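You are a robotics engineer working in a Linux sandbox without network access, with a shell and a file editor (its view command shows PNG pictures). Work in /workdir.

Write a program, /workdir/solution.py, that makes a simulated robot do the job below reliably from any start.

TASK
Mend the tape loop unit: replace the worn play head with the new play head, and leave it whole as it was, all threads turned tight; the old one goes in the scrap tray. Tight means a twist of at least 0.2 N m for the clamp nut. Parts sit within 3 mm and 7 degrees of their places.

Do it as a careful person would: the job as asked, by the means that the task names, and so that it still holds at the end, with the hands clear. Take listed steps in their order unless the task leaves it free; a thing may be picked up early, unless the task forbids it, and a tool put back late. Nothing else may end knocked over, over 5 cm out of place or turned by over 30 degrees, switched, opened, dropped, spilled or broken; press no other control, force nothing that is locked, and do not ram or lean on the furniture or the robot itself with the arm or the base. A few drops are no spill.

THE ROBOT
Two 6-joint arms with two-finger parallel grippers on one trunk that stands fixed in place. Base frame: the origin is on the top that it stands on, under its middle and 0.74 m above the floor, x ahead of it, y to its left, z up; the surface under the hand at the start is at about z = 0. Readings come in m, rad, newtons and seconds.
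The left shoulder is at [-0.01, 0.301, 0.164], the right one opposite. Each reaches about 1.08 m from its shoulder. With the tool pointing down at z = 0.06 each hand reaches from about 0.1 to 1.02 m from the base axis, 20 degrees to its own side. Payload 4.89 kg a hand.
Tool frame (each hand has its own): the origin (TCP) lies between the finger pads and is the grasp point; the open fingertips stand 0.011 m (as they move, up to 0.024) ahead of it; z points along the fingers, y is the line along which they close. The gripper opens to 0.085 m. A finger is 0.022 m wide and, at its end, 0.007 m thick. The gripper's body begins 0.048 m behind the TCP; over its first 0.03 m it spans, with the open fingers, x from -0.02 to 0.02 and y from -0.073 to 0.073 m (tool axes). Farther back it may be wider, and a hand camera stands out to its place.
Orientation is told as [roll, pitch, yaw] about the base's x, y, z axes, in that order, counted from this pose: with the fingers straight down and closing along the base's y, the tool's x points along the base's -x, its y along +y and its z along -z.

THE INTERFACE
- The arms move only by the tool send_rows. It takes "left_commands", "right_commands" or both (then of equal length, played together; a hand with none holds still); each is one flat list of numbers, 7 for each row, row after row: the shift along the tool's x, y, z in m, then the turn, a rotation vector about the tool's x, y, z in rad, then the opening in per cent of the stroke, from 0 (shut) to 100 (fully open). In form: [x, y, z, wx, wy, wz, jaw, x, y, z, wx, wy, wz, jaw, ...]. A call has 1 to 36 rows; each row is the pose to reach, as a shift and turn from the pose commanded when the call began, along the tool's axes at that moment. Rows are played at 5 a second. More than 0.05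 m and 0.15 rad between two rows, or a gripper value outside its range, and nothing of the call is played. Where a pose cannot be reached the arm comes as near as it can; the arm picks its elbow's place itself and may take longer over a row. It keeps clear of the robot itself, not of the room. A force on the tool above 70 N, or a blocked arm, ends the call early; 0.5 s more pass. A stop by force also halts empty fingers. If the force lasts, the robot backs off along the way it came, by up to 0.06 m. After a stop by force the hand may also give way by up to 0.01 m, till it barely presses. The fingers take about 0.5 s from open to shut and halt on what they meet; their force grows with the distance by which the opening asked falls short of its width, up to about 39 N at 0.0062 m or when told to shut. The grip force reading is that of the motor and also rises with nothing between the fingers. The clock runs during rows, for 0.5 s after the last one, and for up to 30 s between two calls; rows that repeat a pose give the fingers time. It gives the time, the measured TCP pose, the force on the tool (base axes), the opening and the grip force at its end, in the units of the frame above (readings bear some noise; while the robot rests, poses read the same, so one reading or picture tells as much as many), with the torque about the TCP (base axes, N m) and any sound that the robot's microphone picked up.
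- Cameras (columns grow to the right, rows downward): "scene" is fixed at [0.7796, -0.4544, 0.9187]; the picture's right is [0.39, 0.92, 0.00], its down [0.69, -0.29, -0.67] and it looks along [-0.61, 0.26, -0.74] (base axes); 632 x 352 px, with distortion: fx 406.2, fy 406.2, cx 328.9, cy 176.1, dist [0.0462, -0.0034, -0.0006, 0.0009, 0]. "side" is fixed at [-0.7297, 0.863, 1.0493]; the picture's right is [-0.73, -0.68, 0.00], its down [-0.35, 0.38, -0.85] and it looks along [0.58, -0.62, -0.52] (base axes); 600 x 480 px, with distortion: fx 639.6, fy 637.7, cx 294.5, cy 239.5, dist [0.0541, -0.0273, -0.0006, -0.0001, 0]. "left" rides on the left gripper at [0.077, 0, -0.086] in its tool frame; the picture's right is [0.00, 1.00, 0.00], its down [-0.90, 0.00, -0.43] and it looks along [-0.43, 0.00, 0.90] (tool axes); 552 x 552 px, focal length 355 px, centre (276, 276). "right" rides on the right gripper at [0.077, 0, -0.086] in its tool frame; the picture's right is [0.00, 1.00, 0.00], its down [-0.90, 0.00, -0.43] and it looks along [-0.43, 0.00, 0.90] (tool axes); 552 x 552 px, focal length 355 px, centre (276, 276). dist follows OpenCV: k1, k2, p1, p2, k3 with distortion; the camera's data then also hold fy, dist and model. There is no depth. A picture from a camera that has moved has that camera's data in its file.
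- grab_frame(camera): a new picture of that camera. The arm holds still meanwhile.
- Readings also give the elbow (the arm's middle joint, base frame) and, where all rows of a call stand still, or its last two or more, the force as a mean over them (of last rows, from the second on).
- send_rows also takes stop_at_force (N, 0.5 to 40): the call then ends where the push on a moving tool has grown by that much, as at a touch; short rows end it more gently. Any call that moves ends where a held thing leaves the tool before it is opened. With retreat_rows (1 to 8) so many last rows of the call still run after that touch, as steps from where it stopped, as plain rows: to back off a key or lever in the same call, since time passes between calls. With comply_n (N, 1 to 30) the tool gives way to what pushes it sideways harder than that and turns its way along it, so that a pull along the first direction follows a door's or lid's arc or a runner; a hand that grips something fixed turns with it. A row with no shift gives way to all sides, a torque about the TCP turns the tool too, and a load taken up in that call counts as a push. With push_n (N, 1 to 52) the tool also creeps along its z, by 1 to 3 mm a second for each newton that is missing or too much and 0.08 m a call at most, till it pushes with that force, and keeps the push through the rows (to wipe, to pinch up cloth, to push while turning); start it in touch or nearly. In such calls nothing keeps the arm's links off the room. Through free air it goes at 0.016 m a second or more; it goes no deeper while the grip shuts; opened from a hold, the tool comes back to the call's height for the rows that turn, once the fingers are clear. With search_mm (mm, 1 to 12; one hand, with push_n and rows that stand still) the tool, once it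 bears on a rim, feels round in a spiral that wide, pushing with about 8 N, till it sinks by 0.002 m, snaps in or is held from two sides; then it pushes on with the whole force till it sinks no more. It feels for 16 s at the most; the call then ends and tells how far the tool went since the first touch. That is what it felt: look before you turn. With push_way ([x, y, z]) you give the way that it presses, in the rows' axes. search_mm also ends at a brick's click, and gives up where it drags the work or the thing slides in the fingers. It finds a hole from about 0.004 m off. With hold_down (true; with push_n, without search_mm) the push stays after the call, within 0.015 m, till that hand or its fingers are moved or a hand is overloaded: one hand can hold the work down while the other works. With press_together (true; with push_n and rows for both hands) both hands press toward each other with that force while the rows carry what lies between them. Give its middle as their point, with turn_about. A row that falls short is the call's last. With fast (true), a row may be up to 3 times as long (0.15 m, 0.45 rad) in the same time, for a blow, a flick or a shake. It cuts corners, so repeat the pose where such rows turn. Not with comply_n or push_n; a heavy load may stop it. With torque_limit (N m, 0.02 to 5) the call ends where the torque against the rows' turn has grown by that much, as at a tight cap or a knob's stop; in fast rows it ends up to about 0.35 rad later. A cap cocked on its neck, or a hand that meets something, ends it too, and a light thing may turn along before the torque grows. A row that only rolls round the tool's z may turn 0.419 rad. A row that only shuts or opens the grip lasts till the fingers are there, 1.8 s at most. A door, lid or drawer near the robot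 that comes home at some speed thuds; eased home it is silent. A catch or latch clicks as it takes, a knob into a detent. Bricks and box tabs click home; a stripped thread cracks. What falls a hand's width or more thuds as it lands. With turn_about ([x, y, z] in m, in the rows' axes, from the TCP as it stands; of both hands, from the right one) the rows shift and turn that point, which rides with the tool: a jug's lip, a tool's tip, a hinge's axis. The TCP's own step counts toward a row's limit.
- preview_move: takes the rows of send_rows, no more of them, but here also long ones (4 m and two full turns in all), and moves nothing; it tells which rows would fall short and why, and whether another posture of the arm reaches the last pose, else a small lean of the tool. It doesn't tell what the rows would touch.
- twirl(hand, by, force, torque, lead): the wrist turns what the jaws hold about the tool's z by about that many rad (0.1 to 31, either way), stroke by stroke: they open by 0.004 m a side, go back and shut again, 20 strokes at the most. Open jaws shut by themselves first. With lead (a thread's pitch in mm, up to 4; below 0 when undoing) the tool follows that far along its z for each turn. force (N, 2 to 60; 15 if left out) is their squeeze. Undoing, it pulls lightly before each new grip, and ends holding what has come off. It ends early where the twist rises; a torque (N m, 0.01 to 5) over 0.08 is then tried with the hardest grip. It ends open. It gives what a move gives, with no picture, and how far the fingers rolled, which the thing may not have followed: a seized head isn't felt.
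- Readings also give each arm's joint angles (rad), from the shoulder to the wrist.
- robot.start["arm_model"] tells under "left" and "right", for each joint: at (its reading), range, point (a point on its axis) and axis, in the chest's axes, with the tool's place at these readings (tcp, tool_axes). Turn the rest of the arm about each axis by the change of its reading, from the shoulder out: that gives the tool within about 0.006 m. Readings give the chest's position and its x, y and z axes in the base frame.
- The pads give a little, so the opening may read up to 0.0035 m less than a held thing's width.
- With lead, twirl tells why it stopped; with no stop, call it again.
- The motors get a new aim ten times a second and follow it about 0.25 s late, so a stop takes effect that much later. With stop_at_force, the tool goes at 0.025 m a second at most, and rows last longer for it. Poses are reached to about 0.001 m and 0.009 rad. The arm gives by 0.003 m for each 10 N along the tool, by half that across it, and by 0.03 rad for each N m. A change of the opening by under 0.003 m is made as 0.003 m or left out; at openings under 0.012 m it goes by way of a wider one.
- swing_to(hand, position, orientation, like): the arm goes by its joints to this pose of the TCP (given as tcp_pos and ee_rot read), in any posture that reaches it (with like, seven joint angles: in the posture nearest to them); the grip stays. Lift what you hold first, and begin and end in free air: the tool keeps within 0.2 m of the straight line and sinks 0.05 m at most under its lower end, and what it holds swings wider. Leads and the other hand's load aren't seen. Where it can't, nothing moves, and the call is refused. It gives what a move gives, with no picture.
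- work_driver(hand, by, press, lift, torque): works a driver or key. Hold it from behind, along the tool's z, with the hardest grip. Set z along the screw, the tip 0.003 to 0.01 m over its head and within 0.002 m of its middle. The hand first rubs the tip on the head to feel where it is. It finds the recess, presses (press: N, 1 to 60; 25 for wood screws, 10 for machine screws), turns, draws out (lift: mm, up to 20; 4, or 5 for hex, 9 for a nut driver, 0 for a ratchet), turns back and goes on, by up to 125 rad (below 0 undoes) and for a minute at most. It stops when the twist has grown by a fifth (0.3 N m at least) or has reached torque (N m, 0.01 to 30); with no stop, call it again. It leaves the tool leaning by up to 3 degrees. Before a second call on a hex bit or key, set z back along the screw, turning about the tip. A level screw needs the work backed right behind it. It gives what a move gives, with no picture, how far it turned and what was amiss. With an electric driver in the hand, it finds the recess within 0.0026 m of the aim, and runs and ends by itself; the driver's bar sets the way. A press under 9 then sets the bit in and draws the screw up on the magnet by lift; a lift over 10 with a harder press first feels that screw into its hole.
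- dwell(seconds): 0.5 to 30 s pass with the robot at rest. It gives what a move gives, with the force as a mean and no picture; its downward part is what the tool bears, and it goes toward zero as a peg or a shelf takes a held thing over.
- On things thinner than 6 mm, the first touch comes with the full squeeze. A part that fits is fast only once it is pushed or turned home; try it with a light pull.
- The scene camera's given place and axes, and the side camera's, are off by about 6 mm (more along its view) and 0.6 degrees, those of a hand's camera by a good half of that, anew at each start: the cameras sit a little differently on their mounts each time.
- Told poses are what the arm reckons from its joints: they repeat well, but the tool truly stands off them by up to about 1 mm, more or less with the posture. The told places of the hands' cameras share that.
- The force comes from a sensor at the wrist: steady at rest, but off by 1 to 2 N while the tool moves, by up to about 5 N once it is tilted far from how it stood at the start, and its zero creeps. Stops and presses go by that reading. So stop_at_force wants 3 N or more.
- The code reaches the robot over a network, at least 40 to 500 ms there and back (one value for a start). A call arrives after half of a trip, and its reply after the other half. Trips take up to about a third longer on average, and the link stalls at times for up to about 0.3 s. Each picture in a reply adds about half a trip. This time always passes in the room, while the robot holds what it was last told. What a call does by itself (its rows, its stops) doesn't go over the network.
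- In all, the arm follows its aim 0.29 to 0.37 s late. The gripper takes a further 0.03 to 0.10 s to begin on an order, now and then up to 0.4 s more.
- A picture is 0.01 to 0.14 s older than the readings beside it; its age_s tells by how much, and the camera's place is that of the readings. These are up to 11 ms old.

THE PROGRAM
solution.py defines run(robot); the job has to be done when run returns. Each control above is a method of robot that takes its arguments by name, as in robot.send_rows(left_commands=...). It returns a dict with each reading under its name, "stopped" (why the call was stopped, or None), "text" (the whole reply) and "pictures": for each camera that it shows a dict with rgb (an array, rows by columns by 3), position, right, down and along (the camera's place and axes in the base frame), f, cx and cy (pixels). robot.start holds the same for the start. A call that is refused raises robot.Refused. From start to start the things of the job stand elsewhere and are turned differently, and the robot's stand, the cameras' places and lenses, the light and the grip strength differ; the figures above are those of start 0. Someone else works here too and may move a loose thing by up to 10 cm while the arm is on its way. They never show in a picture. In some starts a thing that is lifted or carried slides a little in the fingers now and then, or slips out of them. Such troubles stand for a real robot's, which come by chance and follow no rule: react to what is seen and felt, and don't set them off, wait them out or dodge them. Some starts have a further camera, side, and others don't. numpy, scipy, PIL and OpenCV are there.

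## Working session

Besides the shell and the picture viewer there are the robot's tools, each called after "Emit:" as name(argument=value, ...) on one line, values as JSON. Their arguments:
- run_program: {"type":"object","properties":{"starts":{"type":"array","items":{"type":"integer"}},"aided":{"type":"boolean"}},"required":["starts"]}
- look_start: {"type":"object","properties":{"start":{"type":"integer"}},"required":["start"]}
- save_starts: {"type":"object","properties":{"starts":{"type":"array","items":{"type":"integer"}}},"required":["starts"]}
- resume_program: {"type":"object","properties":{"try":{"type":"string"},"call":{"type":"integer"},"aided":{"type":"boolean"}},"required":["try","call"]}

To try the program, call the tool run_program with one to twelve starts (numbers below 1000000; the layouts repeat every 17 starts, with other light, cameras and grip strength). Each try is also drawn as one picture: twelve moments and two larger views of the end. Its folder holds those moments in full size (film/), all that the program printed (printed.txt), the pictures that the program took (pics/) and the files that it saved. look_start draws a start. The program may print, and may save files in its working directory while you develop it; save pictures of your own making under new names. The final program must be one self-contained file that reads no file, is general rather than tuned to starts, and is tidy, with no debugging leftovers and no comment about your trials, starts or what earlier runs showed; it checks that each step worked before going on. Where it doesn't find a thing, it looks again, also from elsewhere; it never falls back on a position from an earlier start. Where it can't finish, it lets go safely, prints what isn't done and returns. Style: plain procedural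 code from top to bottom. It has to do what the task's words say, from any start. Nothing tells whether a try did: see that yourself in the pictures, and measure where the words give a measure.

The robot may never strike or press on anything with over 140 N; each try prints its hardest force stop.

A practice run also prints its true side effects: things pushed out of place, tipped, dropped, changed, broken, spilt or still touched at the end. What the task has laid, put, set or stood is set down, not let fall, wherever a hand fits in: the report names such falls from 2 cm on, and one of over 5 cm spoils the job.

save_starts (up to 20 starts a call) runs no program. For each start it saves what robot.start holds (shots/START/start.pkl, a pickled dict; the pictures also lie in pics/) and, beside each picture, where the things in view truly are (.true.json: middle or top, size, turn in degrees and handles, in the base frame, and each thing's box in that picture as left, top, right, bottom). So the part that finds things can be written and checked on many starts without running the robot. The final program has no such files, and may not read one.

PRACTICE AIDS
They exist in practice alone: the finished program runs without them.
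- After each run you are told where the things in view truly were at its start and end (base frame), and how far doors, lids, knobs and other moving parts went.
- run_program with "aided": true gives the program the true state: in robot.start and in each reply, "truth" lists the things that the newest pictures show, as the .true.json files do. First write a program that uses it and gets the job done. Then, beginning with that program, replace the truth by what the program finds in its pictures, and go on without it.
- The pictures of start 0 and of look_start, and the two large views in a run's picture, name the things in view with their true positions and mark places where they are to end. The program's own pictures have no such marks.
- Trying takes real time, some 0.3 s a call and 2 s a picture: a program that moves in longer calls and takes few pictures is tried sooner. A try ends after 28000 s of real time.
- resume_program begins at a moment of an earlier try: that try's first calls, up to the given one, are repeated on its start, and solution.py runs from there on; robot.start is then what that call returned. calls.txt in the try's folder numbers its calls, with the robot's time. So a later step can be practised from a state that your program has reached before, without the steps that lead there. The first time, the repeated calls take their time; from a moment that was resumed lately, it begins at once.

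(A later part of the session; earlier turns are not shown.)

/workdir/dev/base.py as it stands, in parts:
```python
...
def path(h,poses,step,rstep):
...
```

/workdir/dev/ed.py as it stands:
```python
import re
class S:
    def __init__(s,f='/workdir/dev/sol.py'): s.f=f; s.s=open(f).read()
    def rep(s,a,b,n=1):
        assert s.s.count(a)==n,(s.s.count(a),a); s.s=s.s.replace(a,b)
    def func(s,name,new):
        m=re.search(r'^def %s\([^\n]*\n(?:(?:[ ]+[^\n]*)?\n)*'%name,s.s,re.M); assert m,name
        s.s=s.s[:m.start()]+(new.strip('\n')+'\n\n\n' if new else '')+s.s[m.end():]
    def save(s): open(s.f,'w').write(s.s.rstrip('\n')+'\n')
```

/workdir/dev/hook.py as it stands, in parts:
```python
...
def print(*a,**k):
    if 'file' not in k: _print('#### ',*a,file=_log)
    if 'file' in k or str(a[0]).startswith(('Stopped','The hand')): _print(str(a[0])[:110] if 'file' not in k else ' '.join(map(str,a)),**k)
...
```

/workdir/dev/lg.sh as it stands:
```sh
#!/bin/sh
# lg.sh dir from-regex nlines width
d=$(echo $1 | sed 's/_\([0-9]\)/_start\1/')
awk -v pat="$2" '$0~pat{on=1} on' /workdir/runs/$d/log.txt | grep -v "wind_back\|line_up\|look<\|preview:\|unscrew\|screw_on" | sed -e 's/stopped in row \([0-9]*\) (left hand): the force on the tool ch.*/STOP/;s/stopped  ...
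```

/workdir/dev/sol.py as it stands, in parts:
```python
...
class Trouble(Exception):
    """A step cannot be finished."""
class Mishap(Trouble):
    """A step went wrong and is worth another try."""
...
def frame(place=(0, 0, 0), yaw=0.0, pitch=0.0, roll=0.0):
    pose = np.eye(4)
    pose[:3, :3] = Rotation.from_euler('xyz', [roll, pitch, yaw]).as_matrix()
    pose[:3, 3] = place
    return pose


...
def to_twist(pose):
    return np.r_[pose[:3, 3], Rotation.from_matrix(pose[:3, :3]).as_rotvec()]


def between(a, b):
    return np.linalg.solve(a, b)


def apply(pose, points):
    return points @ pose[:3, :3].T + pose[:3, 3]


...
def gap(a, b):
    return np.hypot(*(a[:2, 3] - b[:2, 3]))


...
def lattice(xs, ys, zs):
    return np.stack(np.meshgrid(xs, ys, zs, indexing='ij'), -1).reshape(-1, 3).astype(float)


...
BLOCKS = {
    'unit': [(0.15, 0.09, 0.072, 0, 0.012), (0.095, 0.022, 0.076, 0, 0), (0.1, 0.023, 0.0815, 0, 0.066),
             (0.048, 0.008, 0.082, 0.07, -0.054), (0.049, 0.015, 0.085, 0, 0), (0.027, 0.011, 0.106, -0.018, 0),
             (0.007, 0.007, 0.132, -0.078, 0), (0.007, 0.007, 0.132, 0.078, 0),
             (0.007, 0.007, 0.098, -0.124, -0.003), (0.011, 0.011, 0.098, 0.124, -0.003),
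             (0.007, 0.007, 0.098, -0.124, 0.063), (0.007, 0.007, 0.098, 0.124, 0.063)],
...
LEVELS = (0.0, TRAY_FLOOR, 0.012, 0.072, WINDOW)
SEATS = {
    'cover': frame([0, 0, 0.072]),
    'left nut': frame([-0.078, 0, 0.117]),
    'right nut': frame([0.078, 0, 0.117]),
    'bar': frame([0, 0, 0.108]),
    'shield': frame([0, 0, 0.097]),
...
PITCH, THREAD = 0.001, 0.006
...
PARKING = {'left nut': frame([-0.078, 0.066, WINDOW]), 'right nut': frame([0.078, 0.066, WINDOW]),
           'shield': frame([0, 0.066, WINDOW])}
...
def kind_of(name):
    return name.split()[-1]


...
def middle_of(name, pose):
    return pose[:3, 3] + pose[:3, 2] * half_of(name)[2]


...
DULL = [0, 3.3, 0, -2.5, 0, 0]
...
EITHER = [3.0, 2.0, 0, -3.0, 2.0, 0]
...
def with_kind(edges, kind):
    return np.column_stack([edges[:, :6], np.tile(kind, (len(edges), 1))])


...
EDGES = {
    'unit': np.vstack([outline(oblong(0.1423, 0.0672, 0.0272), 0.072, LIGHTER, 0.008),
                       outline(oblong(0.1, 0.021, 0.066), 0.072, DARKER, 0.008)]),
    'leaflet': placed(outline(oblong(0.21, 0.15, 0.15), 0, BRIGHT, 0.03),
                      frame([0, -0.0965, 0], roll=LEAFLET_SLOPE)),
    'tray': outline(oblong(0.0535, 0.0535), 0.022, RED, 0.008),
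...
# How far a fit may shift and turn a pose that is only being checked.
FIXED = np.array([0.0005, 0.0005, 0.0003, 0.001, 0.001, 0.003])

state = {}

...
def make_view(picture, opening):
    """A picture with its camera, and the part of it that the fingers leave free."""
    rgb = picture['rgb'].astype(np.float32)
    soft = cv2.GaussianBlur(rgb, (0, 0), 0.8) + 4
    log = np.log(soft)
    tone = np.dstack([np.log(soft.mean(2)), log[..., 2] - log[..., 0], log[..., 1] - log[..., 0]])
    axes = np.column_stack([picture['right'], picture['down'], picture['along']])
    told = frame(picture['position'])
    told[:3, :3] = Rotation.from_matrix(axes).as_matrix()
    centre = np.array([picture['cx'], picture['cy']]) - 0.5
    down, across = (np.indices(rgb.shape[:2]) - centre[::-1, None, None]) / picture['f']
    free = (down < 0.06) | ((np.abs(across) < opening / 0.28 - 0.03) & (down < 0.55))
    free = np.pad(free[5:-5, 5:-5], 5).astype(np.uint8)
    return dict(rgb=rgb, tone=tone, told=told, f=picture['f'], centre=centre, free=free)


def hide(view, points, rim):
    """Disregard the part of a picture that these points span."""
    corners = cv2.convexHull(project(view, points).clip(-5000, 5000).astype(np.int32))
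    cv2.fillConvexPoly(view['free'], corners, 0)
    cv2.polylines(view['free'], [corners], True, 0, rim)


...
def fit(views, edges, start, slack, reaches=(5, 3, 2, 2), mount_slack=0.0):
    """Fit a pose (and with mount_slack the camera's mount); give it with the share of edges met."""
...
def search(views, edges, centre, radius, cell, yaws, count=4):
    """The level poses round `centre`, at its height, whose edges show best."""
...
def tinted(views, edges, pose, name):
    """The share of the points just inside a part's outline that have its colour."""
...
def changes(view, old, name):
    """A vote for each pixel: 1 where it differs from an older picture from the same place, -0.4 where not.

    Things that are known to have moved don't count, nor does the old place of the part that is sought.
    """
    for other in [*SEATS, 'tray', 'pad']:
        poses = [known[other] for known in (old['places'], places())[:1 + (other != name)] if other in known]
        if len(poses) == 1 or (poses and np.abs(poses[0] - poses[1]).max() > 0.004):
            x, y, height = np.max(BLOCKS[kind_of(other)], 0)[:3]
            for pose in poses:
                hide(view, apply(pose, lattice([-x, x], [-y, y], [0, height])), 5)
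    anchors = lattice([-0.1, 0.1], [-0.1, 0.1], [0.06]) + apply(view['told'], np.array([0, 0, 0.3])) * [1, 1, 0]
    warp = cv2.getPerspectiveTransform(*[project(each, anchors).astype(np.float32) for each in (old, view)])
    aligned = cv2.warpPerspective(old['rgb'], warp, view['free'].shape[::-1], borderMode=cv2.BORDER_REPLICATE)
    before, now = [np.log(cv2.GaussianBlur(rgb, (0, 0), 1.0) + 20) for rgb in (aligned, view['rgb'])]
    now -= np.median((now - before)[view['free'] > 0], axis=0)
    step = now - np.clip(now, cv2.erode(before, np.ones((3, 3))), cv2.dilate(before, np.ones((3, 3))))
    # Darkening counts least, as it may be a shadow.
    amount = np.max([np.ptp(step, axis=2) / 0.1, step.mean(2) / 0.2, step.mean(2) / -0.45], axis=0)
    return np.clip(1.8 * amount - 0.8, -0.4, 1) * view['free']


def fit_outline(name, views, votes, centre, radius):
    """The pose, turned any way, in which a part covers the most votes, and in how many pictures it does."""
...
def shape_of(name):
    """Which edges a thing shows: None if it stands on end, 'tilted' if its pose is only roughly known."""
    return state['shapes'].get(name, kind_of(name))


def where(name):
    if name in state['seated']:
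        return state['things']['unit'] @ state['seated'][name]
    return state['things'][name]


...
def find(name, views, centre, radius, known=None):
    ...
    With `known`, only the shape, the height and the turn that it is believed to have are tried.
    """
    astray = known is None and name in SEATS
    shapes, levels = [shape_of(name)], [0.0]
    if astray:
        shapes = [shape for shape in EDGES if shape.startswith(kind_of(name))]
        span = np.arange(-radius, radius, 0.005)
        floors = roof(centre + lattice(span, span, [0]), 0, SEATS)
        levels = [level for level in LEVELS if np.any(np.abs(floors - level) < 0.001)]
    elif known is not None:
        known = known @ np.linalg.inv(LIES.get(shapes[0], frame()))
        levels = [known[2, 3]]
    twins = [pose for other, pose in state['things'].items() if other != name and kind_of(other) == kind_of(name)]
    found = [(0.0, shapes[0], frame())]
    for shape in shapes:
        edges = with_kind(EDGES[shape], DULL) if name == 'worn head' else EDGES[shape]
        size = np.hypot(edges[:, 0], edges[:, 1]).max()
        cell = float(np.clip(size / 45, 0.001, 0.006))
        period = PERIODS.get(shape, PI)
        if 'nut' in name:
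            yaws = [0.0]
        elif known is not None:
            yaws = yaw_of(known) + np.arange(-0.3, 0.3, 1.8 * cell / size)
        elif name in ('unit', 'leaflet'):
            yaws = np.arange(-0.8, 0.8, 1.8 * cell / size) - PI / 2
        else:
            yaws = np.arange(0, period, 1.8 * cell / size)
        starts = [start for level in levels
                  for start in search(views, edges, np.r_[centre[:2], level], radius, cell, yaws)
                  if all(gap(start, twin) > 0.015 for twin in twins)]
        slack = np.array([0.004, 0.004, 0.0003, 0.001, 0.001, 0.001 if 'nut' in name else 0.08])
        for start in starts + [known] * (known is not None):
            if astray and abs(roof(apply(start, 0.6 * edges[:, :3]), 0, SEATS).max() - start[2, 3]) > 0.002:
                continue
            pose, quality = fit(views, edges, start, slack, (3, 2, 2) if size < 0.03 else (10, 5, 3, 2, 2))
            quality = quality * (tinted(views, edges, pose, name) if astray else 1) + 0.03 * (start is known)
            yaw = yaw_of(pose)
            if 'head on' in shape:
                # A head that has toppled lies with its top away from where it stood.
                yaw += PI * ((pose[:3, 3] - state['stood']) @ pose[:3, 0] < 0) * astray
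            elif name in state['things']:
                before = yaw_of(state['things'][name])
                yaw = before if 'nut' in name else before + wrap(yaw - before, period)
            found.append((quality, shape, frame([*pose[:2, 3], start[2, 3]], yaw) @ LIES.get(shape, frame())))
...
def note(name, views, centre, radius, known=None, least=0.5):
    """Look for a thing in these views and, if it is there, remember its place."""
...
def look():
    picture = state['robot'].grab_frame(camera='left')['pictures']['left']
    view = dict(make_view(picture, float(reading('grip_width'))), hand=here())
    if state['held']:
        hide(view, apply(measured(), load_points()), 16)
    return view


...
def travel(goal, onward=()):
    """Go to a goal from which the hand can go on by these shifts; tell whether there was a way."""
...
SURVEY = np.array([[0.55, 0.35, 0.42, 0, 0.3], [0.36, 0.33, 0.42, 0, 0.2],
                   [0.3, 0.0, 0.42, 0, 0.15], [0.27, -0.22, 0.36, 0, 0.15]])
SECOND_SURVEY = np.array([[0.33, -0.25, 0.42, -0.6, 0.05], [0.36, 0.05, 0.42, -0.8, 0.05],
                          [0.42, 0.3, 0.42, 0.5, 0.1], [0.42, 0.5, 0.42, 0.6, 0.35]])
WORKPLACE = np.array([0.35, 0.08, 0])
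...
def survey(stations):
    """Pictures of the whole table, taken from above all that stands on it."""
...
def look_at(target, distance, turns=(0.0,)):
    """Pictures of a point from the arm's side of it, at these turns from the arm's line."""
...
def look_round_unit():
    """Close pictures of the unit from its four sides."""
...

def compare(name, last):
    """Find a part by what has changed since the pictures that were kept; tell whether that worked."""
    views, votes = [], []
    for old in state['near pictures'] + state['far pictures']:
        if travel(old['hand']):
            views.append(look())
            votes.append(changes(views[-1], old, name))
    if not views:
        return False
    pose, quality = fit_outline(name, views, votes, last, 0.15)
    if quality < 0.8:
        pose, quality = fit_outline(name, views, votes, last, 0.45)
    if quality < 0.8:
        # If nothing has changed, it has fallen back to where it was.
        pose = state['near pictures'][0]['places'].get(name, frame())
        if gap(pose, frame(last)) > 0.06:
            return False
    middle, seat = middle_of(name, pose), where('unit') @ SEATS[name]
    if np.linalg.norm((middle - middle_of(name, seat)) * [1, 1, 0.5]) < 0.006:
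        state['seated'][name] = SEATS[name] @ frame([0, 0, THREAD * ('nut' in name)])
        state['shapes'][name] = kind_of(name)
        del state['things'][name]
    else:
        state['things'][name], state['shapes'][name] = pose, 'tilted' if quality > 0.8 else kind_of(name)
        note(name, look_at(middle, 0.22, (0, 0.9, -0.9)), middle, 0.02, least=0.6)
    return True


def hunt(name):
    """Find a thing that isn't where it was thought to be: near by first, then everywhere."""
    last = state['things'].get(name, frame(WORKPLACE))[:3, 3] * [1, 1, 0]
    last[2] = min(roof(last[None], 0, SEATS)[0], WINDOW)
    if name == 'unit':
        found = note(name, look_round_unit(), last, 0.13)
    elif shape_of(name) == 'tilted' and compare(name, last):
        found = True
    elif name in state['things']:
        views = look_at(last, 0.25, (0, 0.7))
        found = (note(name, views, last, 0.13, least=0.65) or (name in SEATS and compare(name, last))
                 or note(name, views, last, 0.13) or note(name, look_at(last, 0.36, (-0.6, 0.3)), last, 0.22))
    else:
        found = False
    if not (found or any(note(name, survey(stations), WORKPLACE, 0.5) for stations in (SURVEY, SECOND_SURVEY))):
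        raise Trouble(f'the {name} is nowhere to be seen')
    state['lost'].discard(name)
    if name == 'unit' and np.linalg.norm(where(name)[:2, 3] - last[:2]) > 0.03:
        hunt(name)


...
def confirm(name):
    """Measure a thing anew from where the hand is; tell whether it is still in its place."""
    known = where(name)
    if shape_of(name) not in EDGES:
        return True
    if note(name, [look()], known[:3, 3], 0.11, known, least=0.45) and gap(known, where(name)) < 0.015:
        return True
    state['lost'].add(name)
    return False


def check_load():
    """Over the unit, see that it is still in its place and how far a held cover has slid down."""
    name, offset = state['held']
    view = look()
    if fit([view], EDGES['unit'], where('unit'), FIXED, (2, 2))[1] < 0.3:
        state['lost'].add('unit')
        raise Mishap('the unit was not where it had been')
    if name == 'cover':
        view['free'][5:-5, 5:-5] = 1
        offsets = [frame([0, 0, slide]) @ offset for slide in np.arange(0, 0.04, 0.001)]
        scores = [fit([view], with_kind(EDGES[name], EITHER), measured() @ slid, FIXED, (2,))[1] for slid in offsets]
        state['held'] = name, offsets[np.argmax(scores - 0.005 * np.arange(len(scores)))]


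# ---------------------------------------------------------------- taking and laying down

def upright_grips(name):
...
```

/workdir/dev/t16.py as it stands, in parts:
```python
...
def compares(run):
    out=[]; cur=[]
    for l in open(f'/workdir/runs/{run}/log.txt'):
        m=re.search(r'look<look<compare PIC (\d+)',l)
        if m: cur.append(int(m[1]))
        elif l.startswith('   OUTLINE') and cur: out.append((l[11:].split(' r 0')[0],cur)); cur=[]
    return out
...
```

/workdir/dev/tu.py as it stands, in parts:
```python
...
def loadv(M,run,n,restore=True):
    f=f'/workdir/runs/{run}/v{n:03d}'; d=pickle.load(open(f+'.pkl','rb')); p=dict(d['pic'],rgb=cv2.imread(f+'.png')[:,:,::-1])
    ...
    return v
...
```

View /workdir/tmp/m.png

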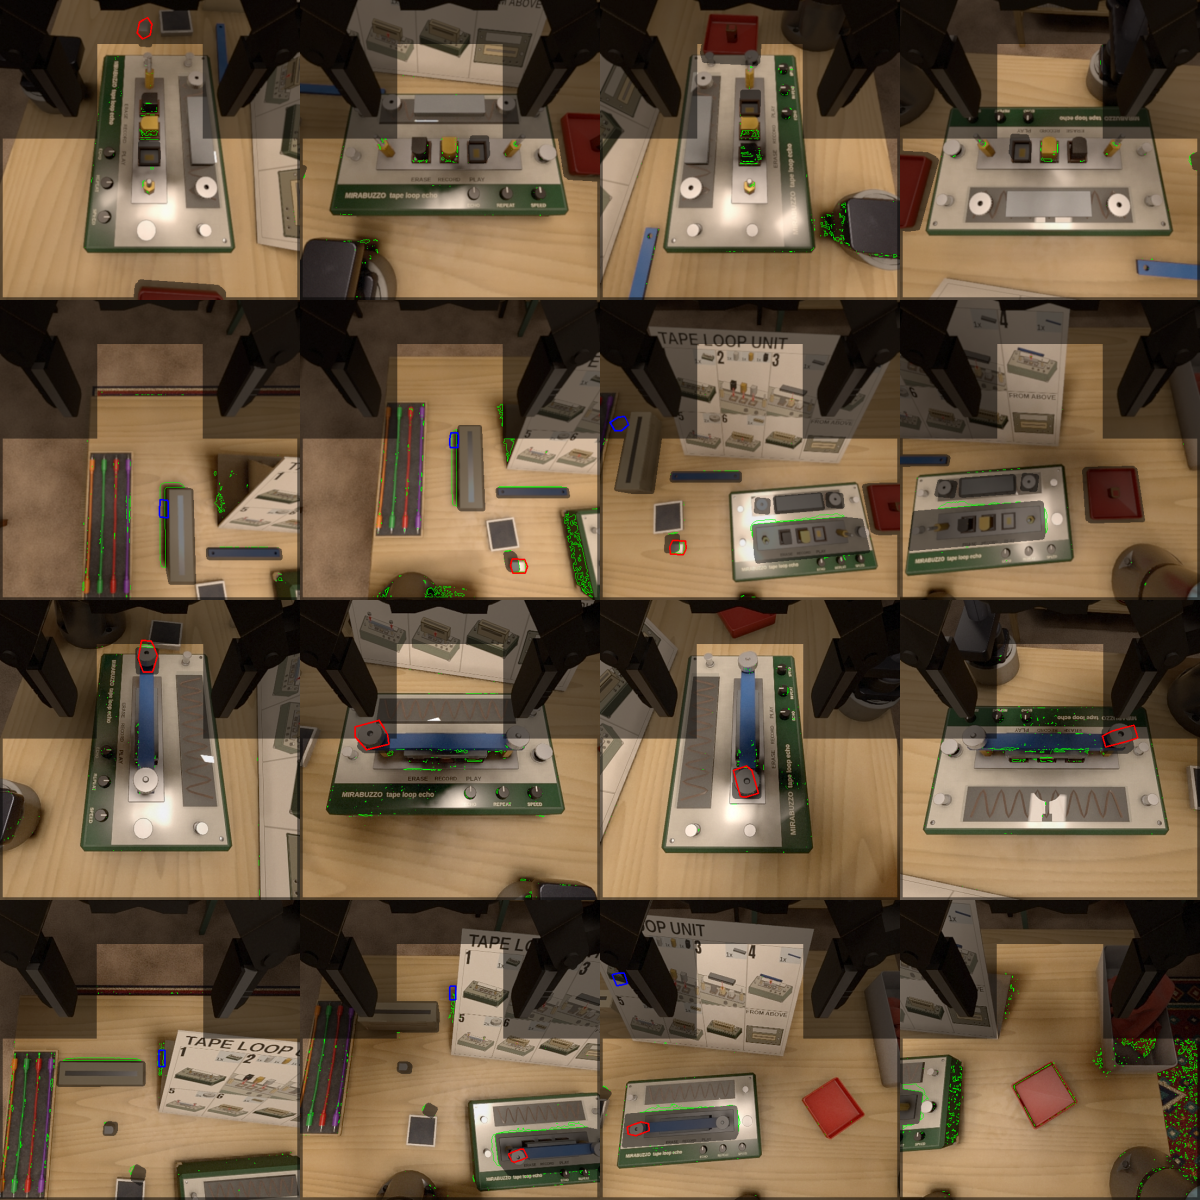

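```bash
cd /workdir/dev; cat > t17.py <<'EOF'
from tu import *
import sol as M, re
from sol import *
from t16 import compares
for run in sorted(os.path.basename(p) for p in glob.glob('/workdir/runs/022_*')):
    L=open(f'/workdir/runs/{run}/log.txt').read()
    pics=[int(n) for n in re.findall(r'look_round_unit PIC (\d+)',L)]
    sets=[pics[i:i+4] for i in range(0,12,4)]+[c[:4] for n,c in compares(run)[:2]]
    for s in sets:
        vs=[loadv(M,run,n) for n in s]; out=[]
        for name in list(SEATS)[:-1]:
            seat=where('unit')@SEATS[name]@frame([0,0,THREAD*('nut' in name)])
            e=EDGES[kind_of(name)]; sl=np.array([.001,.001,.003,.02,.02,.02])
            out.append('%s%s %.2f/%.2f'%(name[:5],'*' if name in state['seated'] else ' ',fit(vs,e,seat,sl)[1],fit(vs,with_kind(e,EITHER),seat,sl)[1]))
        print(run[9:],s[0],' '.join(out))
for run,n in (('4',42),('7',42),('11',42),('11',61),('11',95),('4',32),('7',32),('4',38)):
    v=loadv(M,'022_start'+run,n); p=where('unit')@PARKING['shield']; sl=np.array([0.004, 0.004, 0.0003, 0.001, 0.001,.08])
    for k in (DULL,EITHER,[6,2,0,-6,2,0]):
        r=fit([v],with_kind(EDGES['shield'],k),p,sl,(3,2,2)); print('%.2f'%r[1],to_twist(between(p,r[0]))[:2]*1000,end=' | ')
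    print(run,n,'shield' in state['seated'])
EOF
python3 t17.py
```

```text
0 5 cover* 0.86/0.90 left * 0.08/0.15 right* 0.10/0.22 bar* 0.01/0.25 shiel* 0.08/0.12 worn * 0.07/0.12
0 16 cover  0.29/0.33 left * 0.71/0.82 right* 0.72/0.81 bar* 0.57/0.81 shiel* 0.51/0.67 worn * 0.26/0.25
0 24 cover  0.19/0.23 left   0.06/0.14 right  0.10/0.14 bar  0.04/0.14 shiel  0.30/0.24 worn * 0.40/0.48
0 31 cover  0.16/0.26 left   0.08/0.16 right  0.10/0.18 bar  0.07/0.16 shiel  0.18/0.22 worn   0.24/0.32
0 42 cover  0.17/0.26 left   0.07/0.17 right  0.08/0.14 bar  0.07/0.16 shiel  0.19/0.22 worn   0.24/0.30
11 5 cover* 0.97/0.98 left * 0.04/0.08 right* 0.03/0.07 bar* 0.06/0.32 shiel* 0.08/0.16 worn * 0.04/0.07
11 16 cover  0.36/0.42 left * 0.86/0.90 right* 0.83/0.90 bar* 0.58/0.78 shiel* 0.63/0.76 worn * 0.23/0.27
11 33 cover  0.25/0.28 left   0.08/0.16 right  0.10/0.19 bar  0.03/0.20 shiel  0.26/0.27 worn * 0.34/0.54
11 21 cover  0.40/0.44 left   0.91/0.98 right* 0.83/0.90 bar* 0.61/0.83 shiel* 0.61/0.71 worn * 0.25/0.27
11 50 cover  0.24/0.29 left   0.12/0.22 right  0.13/0.16 bar  0.06/0.21 shiel  0.53/0.28 worn   0.65/0.80
4 5 cover* 0.47/0.48 left * 0.04/0.11 right* 0.05/0.06 bar* 0.02/0.19 shiel* 0.18/0.32 worn * 0.06/0.17
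4 16 cover  0.27/0.43 left * 0.86/0.90 right* 0.76/0.86 bar* 0.61/0.76 shiel* 0.67/0.75 worn * 0.24/0.25
4 33 cover  0.24/0.27 left   0.08/0.25 right  0.12/0.20 bar  0.04/0.20 shiel  0.40/0.26 worn * 0.34/0.45
4 21 cover  0.30/0.33 left   0.89/0.95 right* 0.77/0.83 bar* 0.62/0.78 shiel* 0.67/0.75 worn * 0.24/0.25
4 47 cover  0.22/0.27 left   0.08/0.20 right  0.10/0.18 bar  0.05/0.16 shiel  0.54/0.31 worn   0.64/0.78
7 5 cover* 0.46/0.48 left * 0.06/0.14 right* 0.05/0.11 bar* 0.02/0.20 shiel* 0.22/0.28 worn * 0.08/0.12
7 16 cover  0.28/0.31 left * 0.78/0.88 right* 0.81/0.88 bar* 0.65/0.79 shiel* 0.60/0.76 worn * 0.26/0.26
7 33 cover  0.16/0.28 left   0.10/0.15 right  0.09/0.20 bar  0.04/0.16 shiel  0.40/0.27 worn * 0.49/0.60
7 21 cover  0.26/0.38 left   0.84/0.92 right* 0.78/0.82 bar* 0.62/0.77 shiel* 0.60/0.78 worn * 0.23/0.22
7 45 cover  0.16/0.26 left   0.07/0.15 right  0.14/0.23 bar  0.07/0.19 shiel  0.41/0.29 worn   0.84/0.98
0.51 [-1.07  0.14] | 0.64 [-1.2   0.13] | 0.75 [-1.13  0.16] | 4 42 False
0.48 [-0.13  0.36] | 0.73 [-0.15  0.38] | 0.82 [-0.15  0.37] | 7 42 False
0.65 [-0.85 -0.44] | 0.82 [-0.88 -0.42] | 0.88 [-0.86 -0.41] | 11 42 False
0.58 [-0.65 -0.57] | 0.75 [-0.62 -0.46] | 0.86 [-0.62 -0.45] | 11 61 False
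0.65 [-0.43 -0.4 ] | 0.83 [-0.45 -0.32] | 0.93 [-0.46 -0.34] | 11 95 False
0.38 [-1.51 -2.3 ] | 0.39 [-1.5  -2.31] | 0.42 [-1.46 -2.33] | 4 32 True
0.37 [-1.43 -1.9 ] | 0.38 [-1.41 -1.9 ] | 0.40 [-1.45 -1.92] | 7 32 True
0.00 [-0.  0.] | 0.00 [-0.  0.] | 0.00 [-0.  0.] | 4 38 False
```

```bash
cd /workdir; sh dev/lg.sh 022_11 "STEP refit cover" 40 190 | grep -v "travel<look_round" | head -36
```

```text
==== STEP refit cover t 1089.9
575 t1094 travel<go_over<approach 13  [377.6 431.3 110.8] [0 0] F [0.1 -0.5 0.2] w 85.1  
   FIND cover r 0.11 q 0.98 cover [380.3 430 0] -0.1 ERR [0.3 0] -0.1 tilt 0 0.1s
578 t1099 grasp<take 14 {saf: 6} [380.5 429.8 44.7] [-0 -0] F [0.1 0.2 0.2] w 82.3  
579 t1101 so<grasp<take 1  [380.5 429.7 45] [-0 -0] F [0.2 -0.2 -0.6] w 52.4  
580 t1103 so<ease_grip<take 1  [380.5 429.7 44.9] [-0 -0] F [-0.3 -0.6 -0.6] w 52.4 IH [0 -1 -1] y0 t0 
581 t1104 rise<take 4  [380 429.5 68.6] [-0 -0] F [0.2 -0.8 -1.9] w 52.4 IH [1 -1 0] y0 t0 
583 t1113 travel<bring_over<fit_in 36  [270.6 185.5 167] [0 -1.25] F [0.2 -0.1 -0.6] w 52.4 IH [0 -0 -0] y1 t0 
584 t1117 travel<bring_over<fit_in 18  [185.6 32.9 200.4] [-0 -1.55] F [0.3 -0.6 -1.1] w 52.4 IH [1 0 -0] y-0 t0 
   FIT check_load q 0.76 [0 0 -0 -0.1 -0 0.4]
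587 t1126 fit_in<refit 31 {saf: 4} [186.3 32.9 122.9] [-0 -1.55] F [-1 -1.2 0.9] w 52.1 IH [1 -0 4] y-0 t0 STOP
588 t1130 push<fit_in<refit 3 {push_n: 6 search_mm: 4} [185.3 33.5 123.6] [-0.01 -1.55] F [1.8 -2.4 0.1] w 52.1 IH [0 -0 4] y-0 t1 : [-0.001 0.0005 0.0007] it sank and bears again or is held
589 t1131 push<fit_in 1  [185.5 33.4 123.5] [-0.01 -1.55] F [1.4 -1.5 -0.6] w 52.1 IH [0 -1 4] y-0 t0 
####  Trying again as the cover did not go into its seat.
590 t1134 rise<empty_hand 8  [185.1 33.9 201.6] [-0.01 -1.55] F [-0.3 -0.3 -1.5] w 52.1 IH [1 0 4] y-0 t1 
592 t1143 travel<bring_over<lay_down 36  [343.2 318.2 86.9] [0 -0.98] F [-0.1 -0.6 -1.3] w 52.1 IH [1 -1 4] y-0 t0 
593 t1148 travel<bring_over<lay_down 18  [394.9 399.9 68.1] [0 -0] F [0.3 0.2 -1] w 52.1 IH [1 0 5] y0 t0 
595 t1152 lower_onto<lay_down 17 {saf: 4} [394.7 399.9 49.2] [0 -0] F [-0.5 -0.2 0.7] w 52.1 IH [0 0 4] y0 t0 STOP
596 t1153 so<release<lay_down 1  [394.8 400 49.1] [0 0.01] F [0.3 -0.7 0.5] w 82.3  
597 t1154 rise<release 5  [394.6 400.1 111.1] [0 0] F [0 -0.3 -0.4] w 82.3  
   FIND unit r 0.13 q 0.96 unit [185.9 33.2 0] -88.9 ERR [-0.1 -0.6] 0.1 tilt 0 0.3s
611 t1180 travel<go_over<approach 28  [395.3 400 110.1] [0 0] F [-0.4 -0.8 0.1] w 85.1  
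   FIND cover r 0.11 q 0.98 cover [394.2 400.2 0] -0.3 ERR [0.2 0.2] -0.3 tilt 0 0.1s
614 t1186 grasp<take 14 {saf: 6} [394.6 399.8 45.2] [-0 -0.01] F [0.5 -0.7 -0.7] w 82.3  
615 t1188 so<grasp<take 1  [394.7 399.8 45.5] [-0 -0.01] F [0 -0.1 -0.1] w 52.4  
616 t1189 so<ease_grip<take 1  [394.8 399.8 45.4] [-0 -0.01] F [-0.1 0 -0.5] w 52.4 IH [0 0 -1] y0 t0 
617 t1191 rise<take 5  [394.1 399.7 69.3] [-0 -0.01] F [0.3 -0.7 -1.4] w 52.4 IH [1 0 -1] y0 t0 
619 t1200 travel<bring_over<fit_in 36  [271 185.5 167.9] [-0 -1.25] F [0.1 -0.5 -1.5] w 52.4 IH [-0 0 -0] y0 t0 
620 t1204 travel<bring_over<fit_in 18  [186.2 32.9 202.2] [-0 -1.55] F [0.3 0 -1.4] w 52.4 IH [1 -0 0] y-0 t0 
   FIT check_load q 0.78 [0 -0 -0 -0.1 -0 0.4]
623 t1212 fit_in<refit 31 {saf: 4} [186.6 32.3 121.3] [-0 -1.55] F [0.3 -0.7 0.8] w 52.4 IH [0 -1 -1] y-0 t0 STOP
624 t1218 push<fit_in<refit 3 {push_n: 6 search_mm: 4} [185.3 32.3 118.9] [-0 -1.55] F [2 0.7 0.2] w 52.4 IH [0 -0 -0] y-0 t0 : [-0.0016 0 -0.0023] it sank and bears again or is held from tw
625 t1219 push<fit_in 1  [185.3 32.3 118.9] [-0 -1.55] F [2.2 0.7 0] w 52.4 IH [0 -0 -0] y-0 t0 
626 t1221 so<release<refit 1  [185.1 32.2 118.8] [0 -1.55] F [0.1 -0.2 -0.2] w 82.3  
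627 t1223 rise<release 5  [185.5 32.6 183] [0 -1.55] F [0.3 -0.7 -0.6] w 82.3  
628 t1224 so<refit 1  [185.5 31.4 182.9] [0 -1.55] F [0.3 -0.7 -0.7] w 85.1  
```

```bash
cd /workdir/dev; cat > e20.py <<'EOF'
from ed import *
s=S()
s.rep("""            x, y, height = np.max(BLOCKS[kind_of(other)], 0)[:3]
            for pose in poses:
                hide(view, apply(pose, lattice([-x, x], [-y, y], [0, height])), 5)
""","""            x, y, height = np.max(BLOCKS[kind_of(other)], 0)[:3]
            for pose in poses:
                corners = apply(pose, lattice([-x, x], [-y, y], [0, height]))
                shade = np.array([[1, 1, 0], [1, -1, 0], [-1, 1, 0], [-1, -1, 0]]) * 0.3 * height * (other != name)
                hide(view, np.vstack([corners + shift for shift in shade]), 5)
""")
s.func('compare','''def compare(name, last):
    """Find a part by what has changed since the pictures that were kept; tell whether that is sure."""
    views, votes = [], []
    for old in state['near pictures'] + state['far pictures']:
        if travel(old['hand']):
            views.append(look())
            votes.append(changes(views[-1], old, name))
    if not views:
        return False
    pose, quality = fit_outline(name, views, votes, last, 0.2)
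    home = SEATS[name] @ frame([0, 0, THREAD * ('nut' in name)])
    middle, seat = middle_of(name, pose), where('unit') @ home
    if quality > 1:
        at_home = np.linalg.norm((middle - middle_of(name, seat)) * [1, 1, 0.5]) < 0.006
    else:
        whole = [dict(view, free=view['in sight']) for view in views]
        at_home = (gap(seat, frame(last)) < 0.06
                   and fit(whole, with_kind(EDGES[kind_of(name)], EITHER), seat, LOOSE)[1] > 0.4)
    if at_home:
        state['seated'][name], state['shapes'][name] = home, kind_of(name)
        del state['things'][name]
        return True
    if quality < 0.4:
        return False
    state['things'][name], state['shapes'][name] = pose, 'tilted'
    return note(name, look_at(middle, 0.22, (0, 0.9, -0.9)), middle, 0.02, least=0.6) or quality > 1
''')
s.func('hunt','''def hunt(name):
    """Find a thing that isn't where it was thought to be: near by first, then everywhere."""
    before = state['things'].get(name, frame(WORKPLACE))
    last = before[:3, 3] * [1, 1, 0]
    found = False
    if name == 'unit':
        found = note(name, look_round_unit(), last, 0.13)
    elif name in state['things']:
        if shape_of(name) != 'tilted' and before[2, 3] < 0.07:
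            found = note(name, look_at(last, 0.25, (0, 0.7)), last, 0.13, least=0.55)
        found = (found or (name in SEATS and compare(name, last))
                 or note(name, look_at(last, 0.3, (-0.6, 0.3)), last, 0.2))
    found = found or any(note(name, survey(stations), WORKPLACE, 0.5) for stations in (SURVEY, SECOND_SURVEY))
    if not found and state['things'].get(name, before) is before:
        raise Trouble(f'the {name} is nowhere to be seen')
    state['lost'].discard(name)
    if name == 'unit' and gap(where(name), before) > 0.03:
        hunt(name)
''')
s.rep("""FIXED = np.array([0.0005, 0.0005, 0.0003, 0.001, 0.001, 0.003])
""","""FIXED = np.array([0.0005, 0.0005, 0.0003, 0.001, 0.001, 0.003])
LOOSE = np.array([0.001, 0.001, 0.003, 0.02, 0.02, 0.02])
""")
s.rep("""    return dict(rgb=rgb, tone=tone, told=told, f=picture['f'], centre=centre, free=free)
""","""    return dict(rgb=rgb, tone=tone, told=told, f=picture['f'], centre=centre, free=free)
""")
s.rep("""        whole = [dict(view, free=view['in sight']) for view in views]
        at_home = (gap(seat, frame(last)) < 0.06
                   and fit(whole, with_kind(EDGES[kind_of(name)], EITHER), seat, LOOSE)[1] > 0.4)
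""","""        at_home = (gap(seat, frame(last)) < 0.06
                   and fit(views, with_kind(EDGES[kind_of(name)], EITHER), seat, LOOSE)[1] > 0.4)
""")
s.rep("""    for other in [*SEATS, 'tray', 'pad']:
        poses =""","""    view = dict(view, free=view['free'].copy())
    for other in [*SEATS, 'tray', 'pad']:
        poses =""")
s.rep("""        levels = [level for level in LEVELS if np.any(np.abs(floors - level) < 0.001)]
""","""        # The unit has too many edges of its own for a wide search on it.
        levels = [level for level in LEVELS if np.any(np.abs(floors - level) < 0.001) and min(level, radius) < 0.05]
""")
s.rep("""    for shape in shapes:
        edges = with_kind(EDGES[shape], DULL) if name == 'worn head' else EDGES[shape]
""","""    for shape, level in product(shapes, levels):
        edges = with_kind(EDGES[shape], DULL) if name == 'worn head' else EDGES[shape]
        if level > 0.05 and name != 'bar':
            edges = with_kind(edges, EITHER)
""")
s.rep("""        starts = [start for level in levels
                  for start in search(views, edges, np.r_[centre[:2], level], radius, cell, yaws)
""","""        starts = [start for start in search(views, edges, np.r_[centre[:2], level], radius, cell, yaws)
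""")
s.rep("""quality * (tinted(views, edges, pose, name) if astray else 1)""","""quality * (tinted(views, EDGES[shape], pose, name) if astray else 1)""")
s.rep("""    if note(name, [look()], known[:3, 3], 0.11, known, least=0.45) and gap(known, where(name)) < 0.015:
        return True
""","""    radius = 0.008 if known[2, 3] > 0.05 else 0.11
    if note(name, [look()], known[:3, 3], radius, known, least=0.45) and gap(known, where(name)) < 0.015:
        return True
""")
s.rep("""    \"\"\"Over the unit, see that it is still in its place and how far a held cover has slid down.\"\"\"
    name, offset = state['held']
    view = look()
    if fit([view], EDGES['unit'], where('unit'), FIXED, (2, 2))[1] < 0.3:
        state['lost'].add('unit')
        raise Mishap('the unit was not where it had been')
    if name == 'cover':
""","""    \"\"\"Over the unit, see that it is still in its place or, if the cover hides it, how far that has slid down.\"\"\"
    name, offset = state['held']
    view = look()
    if name == 'cover':
""")
s.rep("""        state['held'] = name, offsets[np.argmax(scores - 0.005 * np.arange(len(scores)))]
""","""        state['held'] = name, offsets[np.argmax(scores - 0.005 * np.arange(len(scores)))]
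    elif fit([view], EDGES['unit'], where('unit'), FIXED, (2, 2))[1] < 0.3:
        state['lost'].add('unit')
        raise Mishap('the unit was not where it had been')
""")
s.save()
EOF
python3 e20.py; grep -h "FIT check_load" ../runs/022_*/log.txt | cut -c18-25 | tr '\n' ' '; python3 t16.py "022_0:0" "022_4:*" "022_7:*" 022_11:0 022_11:1; grep -h "STEP" ../runs/022_start7/log.txt | cut -c10-50
```

```text
 q 0.88   q 0.73   q 0.92   q 0.67   q 0.61   q 0.76   q 0.78   q 0.95   q 0.76   q 0.92   q 0.65   q 0.65   q 0.00   q 0.00   q 0.00   q 0.00   q 0.00   q 0.00   q 0.68   q 0.76   q 0.91   q 0.73   q 0.73   q 0.82  022_0:0 new head | q 0.61 tilt 87 [-1. -2.  4.] 90 | q 0.66 tilt 48 [295.  19.  65.] 90
022_4:0 left nut | q 0.08 tilt 86 [ 3. -1. -0.] 0 | q 0.63 tilt 86 [345. 120. -18.] 0
022_4:1 shield | q 2.62 tilt 4 [ 1. -0.  1.] 0 | q 2.59 tilt 3 [-0.  0.  1.] 0
022_4:2 bar | q 1.52 tilt 15 [ 2. -3.  8.] 0 | q 1.52 tilt 15 [ 4. -4. 10.] 0
022_7:0 left nut | q 0.04 tilt 79 [-1.  2. -5.] 0 | q -0.00 tilt 42 [ 362. -170.   66.] 0
022_7:1 shield | q 1.84 tilt 10 [-0.  1.  1.] 0 | q 1.83 tilt 0 [0. 1. 1.] 0
022_11:0 left nut | q 0.05 tilt 90 [ 0.  1. -5.] 0 | q 0.31 tilt 56 [ -89.  228. -110.] 0
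022_11:1 shield | q 2.41 tilt 2 [ 1. -1. -0.] 0 | q 2.40 tilt 1 [ 1. -0.  1.] 0
 park_right_arm t 0.0
 take_stock t 4.8
 approach new head t 43.3
 remove cover t 77.0
 record_unit t 115.6
 remove left nut t 132.2
 remove right nut t 270.8
 remove bar t 357.2
 remove shield t 387.4
 record_unit t 410.6
 scrap_worn_head t 429.8
 refit new head t 464.9
 refit shield t 504.4
 refit bar t 605.9
 refit right nut t 639.7
 refit left nut t 735.0
 refit cover t 833.0
```

```bash
cd /workdir; for s in 4 7 11; do grep -B7 -m1 "left nut slipped" runs/022_start$s/log.txt | cut -c1-200 | sed 's/, / /g'; done
```

```text
128 t206 move<unscrew<take 1  [200.5 202.0 148.2] [0.0 2.42] F [-1.0 0.2 -0.1] T -0.02 w 24.8 IH [-1.0 0.0 -0.0] y0 t0 
129 t210 wind_back<unscrew<take 16  [200.5 201.6 147.9] [-0.0 2.92] F [-0.5 0.2 -0.5] T -0.01 w 35.6 IH [-1.0 -0.0 -0.0] y0 t0 
130 t211 set_opening<wind_back<unscrew 1  [200.7 202.1 148.0] [-0.0 2.92] F [-0.6 0.2 0.1] T 0.0 w 24.8 IH [-1.0 0.0 -0.0] y0 t0 
131 t215 move<turn_nut<unscrew 15  [200.6 201.8 148.5] [0.0 2.42] F [-0.2 0.4 -0.2] T -0.01 w 24.8 IH [-1.0 0.0 -1.0] y0 t0 
132 t216 move<unscrew<take 1  [200.5 201.9 152.2] [0.0 2.42] F [-0.4 -0.3 -0.9] T -0.01 w 24.8 IH [-1.0 0.0 -0.0] y0 t0 
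133 t218 move<take<remove 7  [200.5 201.9 164.2] [0.0 2.42] F [-0.2 -0.8 -0.9] T 0.0 w 24.8 IH [-0.0 0.0 -0.0] y0 t0 
134 t220 set_opening<ease_grip<take 1  [200.4 201.9 164.2] [0.0 2.42] F [-0.3 -0.7 -0.3] T 0.0 w 23.0 IH [-0.0 0.0 15.0] y0 t0 
####  Trying again as the left nut slipped out of the fingers.
114 t197 move<unscrew<take 1  [150.1 166.1 148.8] [0.0 2.13] F [-0.9 0.2 -0.5] T 0.01 w 24.4 IH [1.0 -0.0 0.0] y0 t0 
115 t201 wind_back<unscrew<take 16  [150.5 166.3 148.5] [-0.01 2.8] F [0.0 -0.7 -0.5] T -0.02 w 36.5 IH [1.0 1.0 -0.0] y0 t0 
116 t202 set_opening<wind_back<unscrew 1  [150.2 165.6 148.7] [-0.01 2.8] F [-1.2 -3.3 -0.4] T 0.01 w 24.9 IH [1.0 0.0 -0.0] y0 t0 
117 t206 move<turn_nut<unscrew 15  [150.5 166.3 149.3] [-0.0 2.13] F [-0.4 0.1 -0.1] T -0.02 w 24.9 IH [1.0 -0.0 -0.0] y0 t0 
118 t207 move<unscrew<take 1  [150.4 166.3 152.3] [-0.0 2.13] F [-0.1 -0.5 -0.3] T -0.03 w 24.9 IH [1.0 -0.0 -0.0] y0 t0 
119 t209 move<take<remove 7  [150.1 166.2 164.1] [0.0 2.13] F [-0.2 -0.4 -1.0] T -0.03 w 24.9 IH [1.0 -1.0 1.0] y0 t0 
120 t210 set_opening<ease_grip<take 1  [150.1 166.2 164.1] [0.0 2.13] F [-0.2 -0.5 -0.9] T -0.03 w 23.2 IH [1.0 -0.0 15.0] y0 t0 
####  Trying again as the left nut slipped out of the fingers.
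108 t215 move<unscrew<take 1  [184.5 110.9 148.9] [0.0 2.03] F [-5.0 -2.5 0.0] T 0.0 w 24.9 IH [-0.0 0.0 0.0] y0 t0 
109 t219 wind_back<unscrew<take 16  [185.0 111.2 148.2] [0.0 2.7] F [-0.4 -0.1 -0.1] T 0.0 w 36.4 IH [-1.0 1.0 -1.0] y0 t0 
110 t221 set_opening<wind_back<unscrew 1  [184.8 110.8 148.3] [0.0 2.7] F [-1.3 -1.9 0.2] T -0.01 w 24.9 IH [-1.0 0.0 -1.0] y0 t0 
111 t224 move<turn_nut<unscrew 15  [184.7 110.9 149.1] [0.0 2.03] F [-1.2 -2.5 -0.4] T -0.01 w 24.9 IH [-1.0 0.0 -1.0] y0 t0 
112 t225 move<unscrew<take 1  [184.7 110.8 152.2] [0.0 2.03] F [0.0 0.0 -0.9] T -0.01 w 24.9 IH [-1.0 0.0 -1.0] y0 t0 
113 t228 move<take<remove 7  [184.7 111.3 164.1] [0.0 2.02] F [0.2 -0.2 -1.1] T -0.02 w 24.9 IH [-1.0 0.0 -0.0] y0 t0 
114 t229 set_opening<ease_grip<take 1  [184.7 111.3 163.9] [0.0 2.02] F [0.3 0.2 -0.9] T -0.02 w 23.2 IH [-0.0 1.0 14.0] y0 t0 
####  Trying again as the left nut slipped out of the fingers.
```

```bash
cd /workdir; for f in runs/01[4-9]_start*/log.txt runs/02*_start*/log.txt; do awk -v f=$f '/==== STEP/{st=$3" "$4" "$5} /ease_grip/{l=$0; getline n; if (n ~ /slipped/) {split(f,a,"/"); print a[2], st, substr(l,index(l," w "),40)}}' $f; done; echo; grep -h "ease_grip" runs/022_start{0,4}/log.txt | sed 's/.*ease_grip//' | cut -c1-150 | sed 's/, / /g' | head -24; grep -n -A6 "def take_out" dev/sol_021.py | head -30;  grep -n -B3 -A3 "ease_grip()" dev/sol_021.py | head -60
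```

```text
021_start13 remove cover t  w 23.1 IH [1.0, 0.0, 15.0] y0 t0 
021_start4 remove cover t  w 23.0 IH [-1.0, 0.0, 15.0] y0 t0 
021_start4 remove shield t  w 16.9 IH [-0.0, 0.0, 12.0] y0 t0 
022_start11 remove left nut  w 23.2 IH [-0.0, 1.0, 14.0] y0 t0 
022_start4 remove left nut  w 23.0 IH [-0.0, 0.0, 15.0] y0 t0 
022_start7 remove left nut  w 23.2 IH [1.0, -0.0, 15.0] y0 t0 

<take 1  [147.4 177.9 26.1] [0.87 -2.72] F [-2.1 -1.4 0.2] T 0.06 w 18.0 IH [-2.0 0.0 -2.0] y-0 t90 
<take 1  [183.7 -109.3 128.4] [0.0 -1.49] F [-0.4 0.1 -0.4] T 0.01 w 52.4 IH [0.0 0.0 -0.0] y-0 t0 
<take 1  [178.8 -31.9 164.3] [-0.0 1.73] F [-0.3 -0.1 -0.7] T -0.01 w 24.8 IH [-1.0 -0.0 -0.0] y0 t0 
<take 1  [189.4 -186.5 163.8] [-0.0 1.73] F [-0.6 0.0 -0.6] T -0.01 w 24.8 IH [0.0 0.0 -1.0] y0 t0 
<take 1  [184.2 -108.6 145.3] [0.0 -1.5] F [-0.1 -0.1 -1.0] T 0.0 w 18.0 IH [-1.0 -0.0 -0.0] y-0 t0 
<take 1  [184.6 -109.3 134.3] [0.0 -1.5] F [-0.1 -0.4 -1.2] T -0.02 w 28.8 IH [0.0 -1.0 -1.0] y-0 t1 
<take 1  [186.9 -144.7 128.6] [0.0 0.08] F [-0.4 -0.2 -0.8] T 0.0 w 18.0 IH [1.0 -0.0 3.0] y0 t2 
<take 1  [156.2 144.5 41.2] [-0.0 -0.02] F [-0.6 0.2 -0.6] T -0.01 w 18.0 IH [1.0 -1.0 -0.0] y-0 t0 
<take 1  [279.0 370.2 33.5] [0.35 -0.48] F [0.2 0.5 1.3] T 0.01 w 22.0 IH [0.0 1.0 0.0] y-0 t0 
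<take 1  [206.6 123.9 128.9] [-0.0 -1.5] F [-0.6 0.0 -1.3] T -0.02 w 51.8 IH [0.0 -1.0 -0.0] y-0 t0 
<take 1  [200.4 201.9 164.2] [0.0 2.42] F [-0.3 -0.7 -0.3] T 0.0 w 23.0 IH [-0.0 0.0 15.0] y0 t0 
<take 1  [200.0 202.3 164.0] [-0.0 -0.71] F [-0.2 0.2 -1.0] T 0.0 w 24.8 IH [-0.0 -0.0 0.0] y0 t0 
<take 1  [211.9 46.0 164.8] [0.0 2.07] F [-0.3 0.0 -0.7] T -0.01 w 24.8 IH [-1.0 -1.0 0.0] y0 t1 
<take 1  [205.8 123.9 145.4] [-0.0 -1.5] F [-0.6 -0.3 -1.1] T -0.01 w 18.0 IH [0.0 0.0 -1.0] y-0 t0 
<take 1  [206.1 124.4 134.1] [0.0 -1.5] F [0.0 -0.1 -0.7] T 0.0 w 29.2 IH [-0.0 -0.0 1.0] y0 t0 
<take 1  [208.6 88.1 128.5] [0.0 0.07] F [-0.1 -0.2 -0.5] T -0.01 w 18.0 IH [-1.0 -0.0 0.0] y0 t0 
<take 1  [379.8 445.0 41.3] [0.0 -1.56] F [0.0 0.0 0.5] T 0.01 w 18.0 IH [1.0 0.0 0.0] y-0 t0 
<take 1  [271.2 129.6 133.8] [-0.0 1.64] F [0.0 -0.3 -0.7] T -0.02 w 28.8 IH [-1.0 0.0 1.0] y0 t0 
<take 1  [394.6 -244.8 26.0] [-0.0 -1.58] F [-0.3 0.1 0.4] T 0.0 w 29.2 IH [-0.0 0.0 -0.0] y1 t0 
<take 1  [364.7 503.5 25.4] [-0.0 -0.01] F [-0.2 0.2 0.5] T -0.01 w 18.0 IH [-0.0 0.0 -1.0] y1 t0 
<take 1  [357.4 492.0 26.4] [0.0 -0.39] F [-0.8 -0.1 3.3] T 0.05 w 18.0 IH [0.0 -0.0 -0.0] y0 t0 
<take 1  [277.5 50.4 107.6] [-0.0 -0.44] F [-0.3 0.0 0.8] T 0.03 w 24.8 IH [-1.0 -0.0 -0.0] y0 t0 
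<take 1  [265.7 206.3 107.7] [0.0 -0.79] F [-0.2 0.3 0.3] T 0.02 w 24.8 IH [-0.0 0.0 -0.0] y0 t0 
<take 1  [515.4 459.5 45.0] [0.0 -1.58] F [-0.3 0.0 0.7] T 0.01 w 52.6 IH [1.0 -0.0 -0.0] y0 t0 
1131:def take_out(name):
1132-    """Take a part off the unit and lift it clear."""
1133-    take(name)
1134-    if name in state['seated']:
1135-        if 'nut' in name:
1136-            unscrew()
1137-            state['held'] = name, between(measured(), frame(measured()[:3, 3] - [0, 0, GRIP['nut']]))
564-    play([here()])
565-
566-
567:def ease_grip():
568-    """Hold no harder than carrying needs, since a hard squeeze flings a part that slips."""
569-    set_opening(float(reading('grip_width')) - 0.002)
570-
--
961-    state['held'] = name, offset
962-    state['things'].pop(name, None)
963-    if name not in state['seated']:
964:        ease_grip()
965-
966-
967-def take(name):
--
1137-            state['held'] = name, between(measured(), frame(measured()[:3, 3] - [0, 0, GRIP['nut']]))
1138-        move(here() + 0.012 * UP, step=0.002)
1139-        del state['seated'][name]
1140:        ease_grip()
1141-    rise(0.006)
1142-
1143-
```

```bash
cd /workdir; for d in runs/01[4-9]_start* runs/020_start*; do s=$(awk '/==== STEP/{st=$3" "$4} /slipped/{printf "%s[%s %s] ", st, p3, ""} {p3=$3}' $d/log.txt); e=$(grep -c ease_grip $d/log.txt); [ -n "$s" ] && echo "$(basename $d) ease=$e: $s" | cut -c1-260; done
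```

```text
015_start11 ease=0: refit cover[survey<hunt<confirm ] 
016_start15 ease=0: remove shield[travel<bring_over<lay_down ] refit shield[travel<bring_over<fit_in ] 
016_start2 ease=0: remove shield[move<rise<take_out ] 
016_start3 ease=0: refit new[travel<bring_over<fit_in ] refit bar[move<rise<fit_in ] 
016_start5 ease=0: remove cover[travel<bring_over<lay_down ] 
020_start11 ease=10: remove cover[travel<bring_over<_run_code ] remove cover[travel<bring_over<_run_code ] remove cover[travel<bring_over<lay_down ] 
020_start15 ease=13: remove cover[travel<bring_over<lay_down ] 
020_start16 ease=13: remove cover[travel<bring_over<lay_down ] remove cover[move<rise<_run_code ] 
020_start2 ease=13: remove cover[travel<bring_over<_run_code ] remove cover[travel<bring_over<lay_down ] 
020_start3 ease=9: remove cover[travel<bring_over<lay_down ] remove cover[travel<bring_over<_run_code ] remove cover[travel<bring_over<_run_code ] remove cover[travel<bring_over<_run_code ] 
020_start5 ease=13: remove cover[travel<bring_over<_run_code ] remove cover[travel<bring_over<lay_down ] 
020_start7 ease=4: remove cover[travel<bring_over<_run_code ] 
```

```bash
cd /workdir; grep -n -E "^ ?13[2-4]\b" runs/022_start4/calls.txt | cut -c1-200; cat > solution.py <<'EOF'
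def run(robot):
    def show(tag, r):
        print(tag, r['time'], r['left_grip_width'], r['left_grasp_force'], [t['centre'] for t in r.get('truth', []) if t['name'] == 'clamp nut'])
    show('start', robot.start)
    for i in range(3):
        show('hold', robot.send_rows(left_commands=[0, 0, 0, 0, 0, 0, 0] * 3))
    show('ease', robot.send_rows(left_commands=[0, 0, 0, 0, 0, 0, 100 * .0228 / .085]))
    for i in range(4):
        show('shut', robot.send_rows(left_commands=[0, 0, 0, 0, 0, 0, 0]))
        show('ease', robot.send_rows(left_commands=[0, 0, 0, 0, 0, 0, 100 * .0228 / .085]))
EOF
```

```text
132:132 216.1 s send_rows
133:133 218.2 s send_rows
134:134 219.8 s send_rows
```

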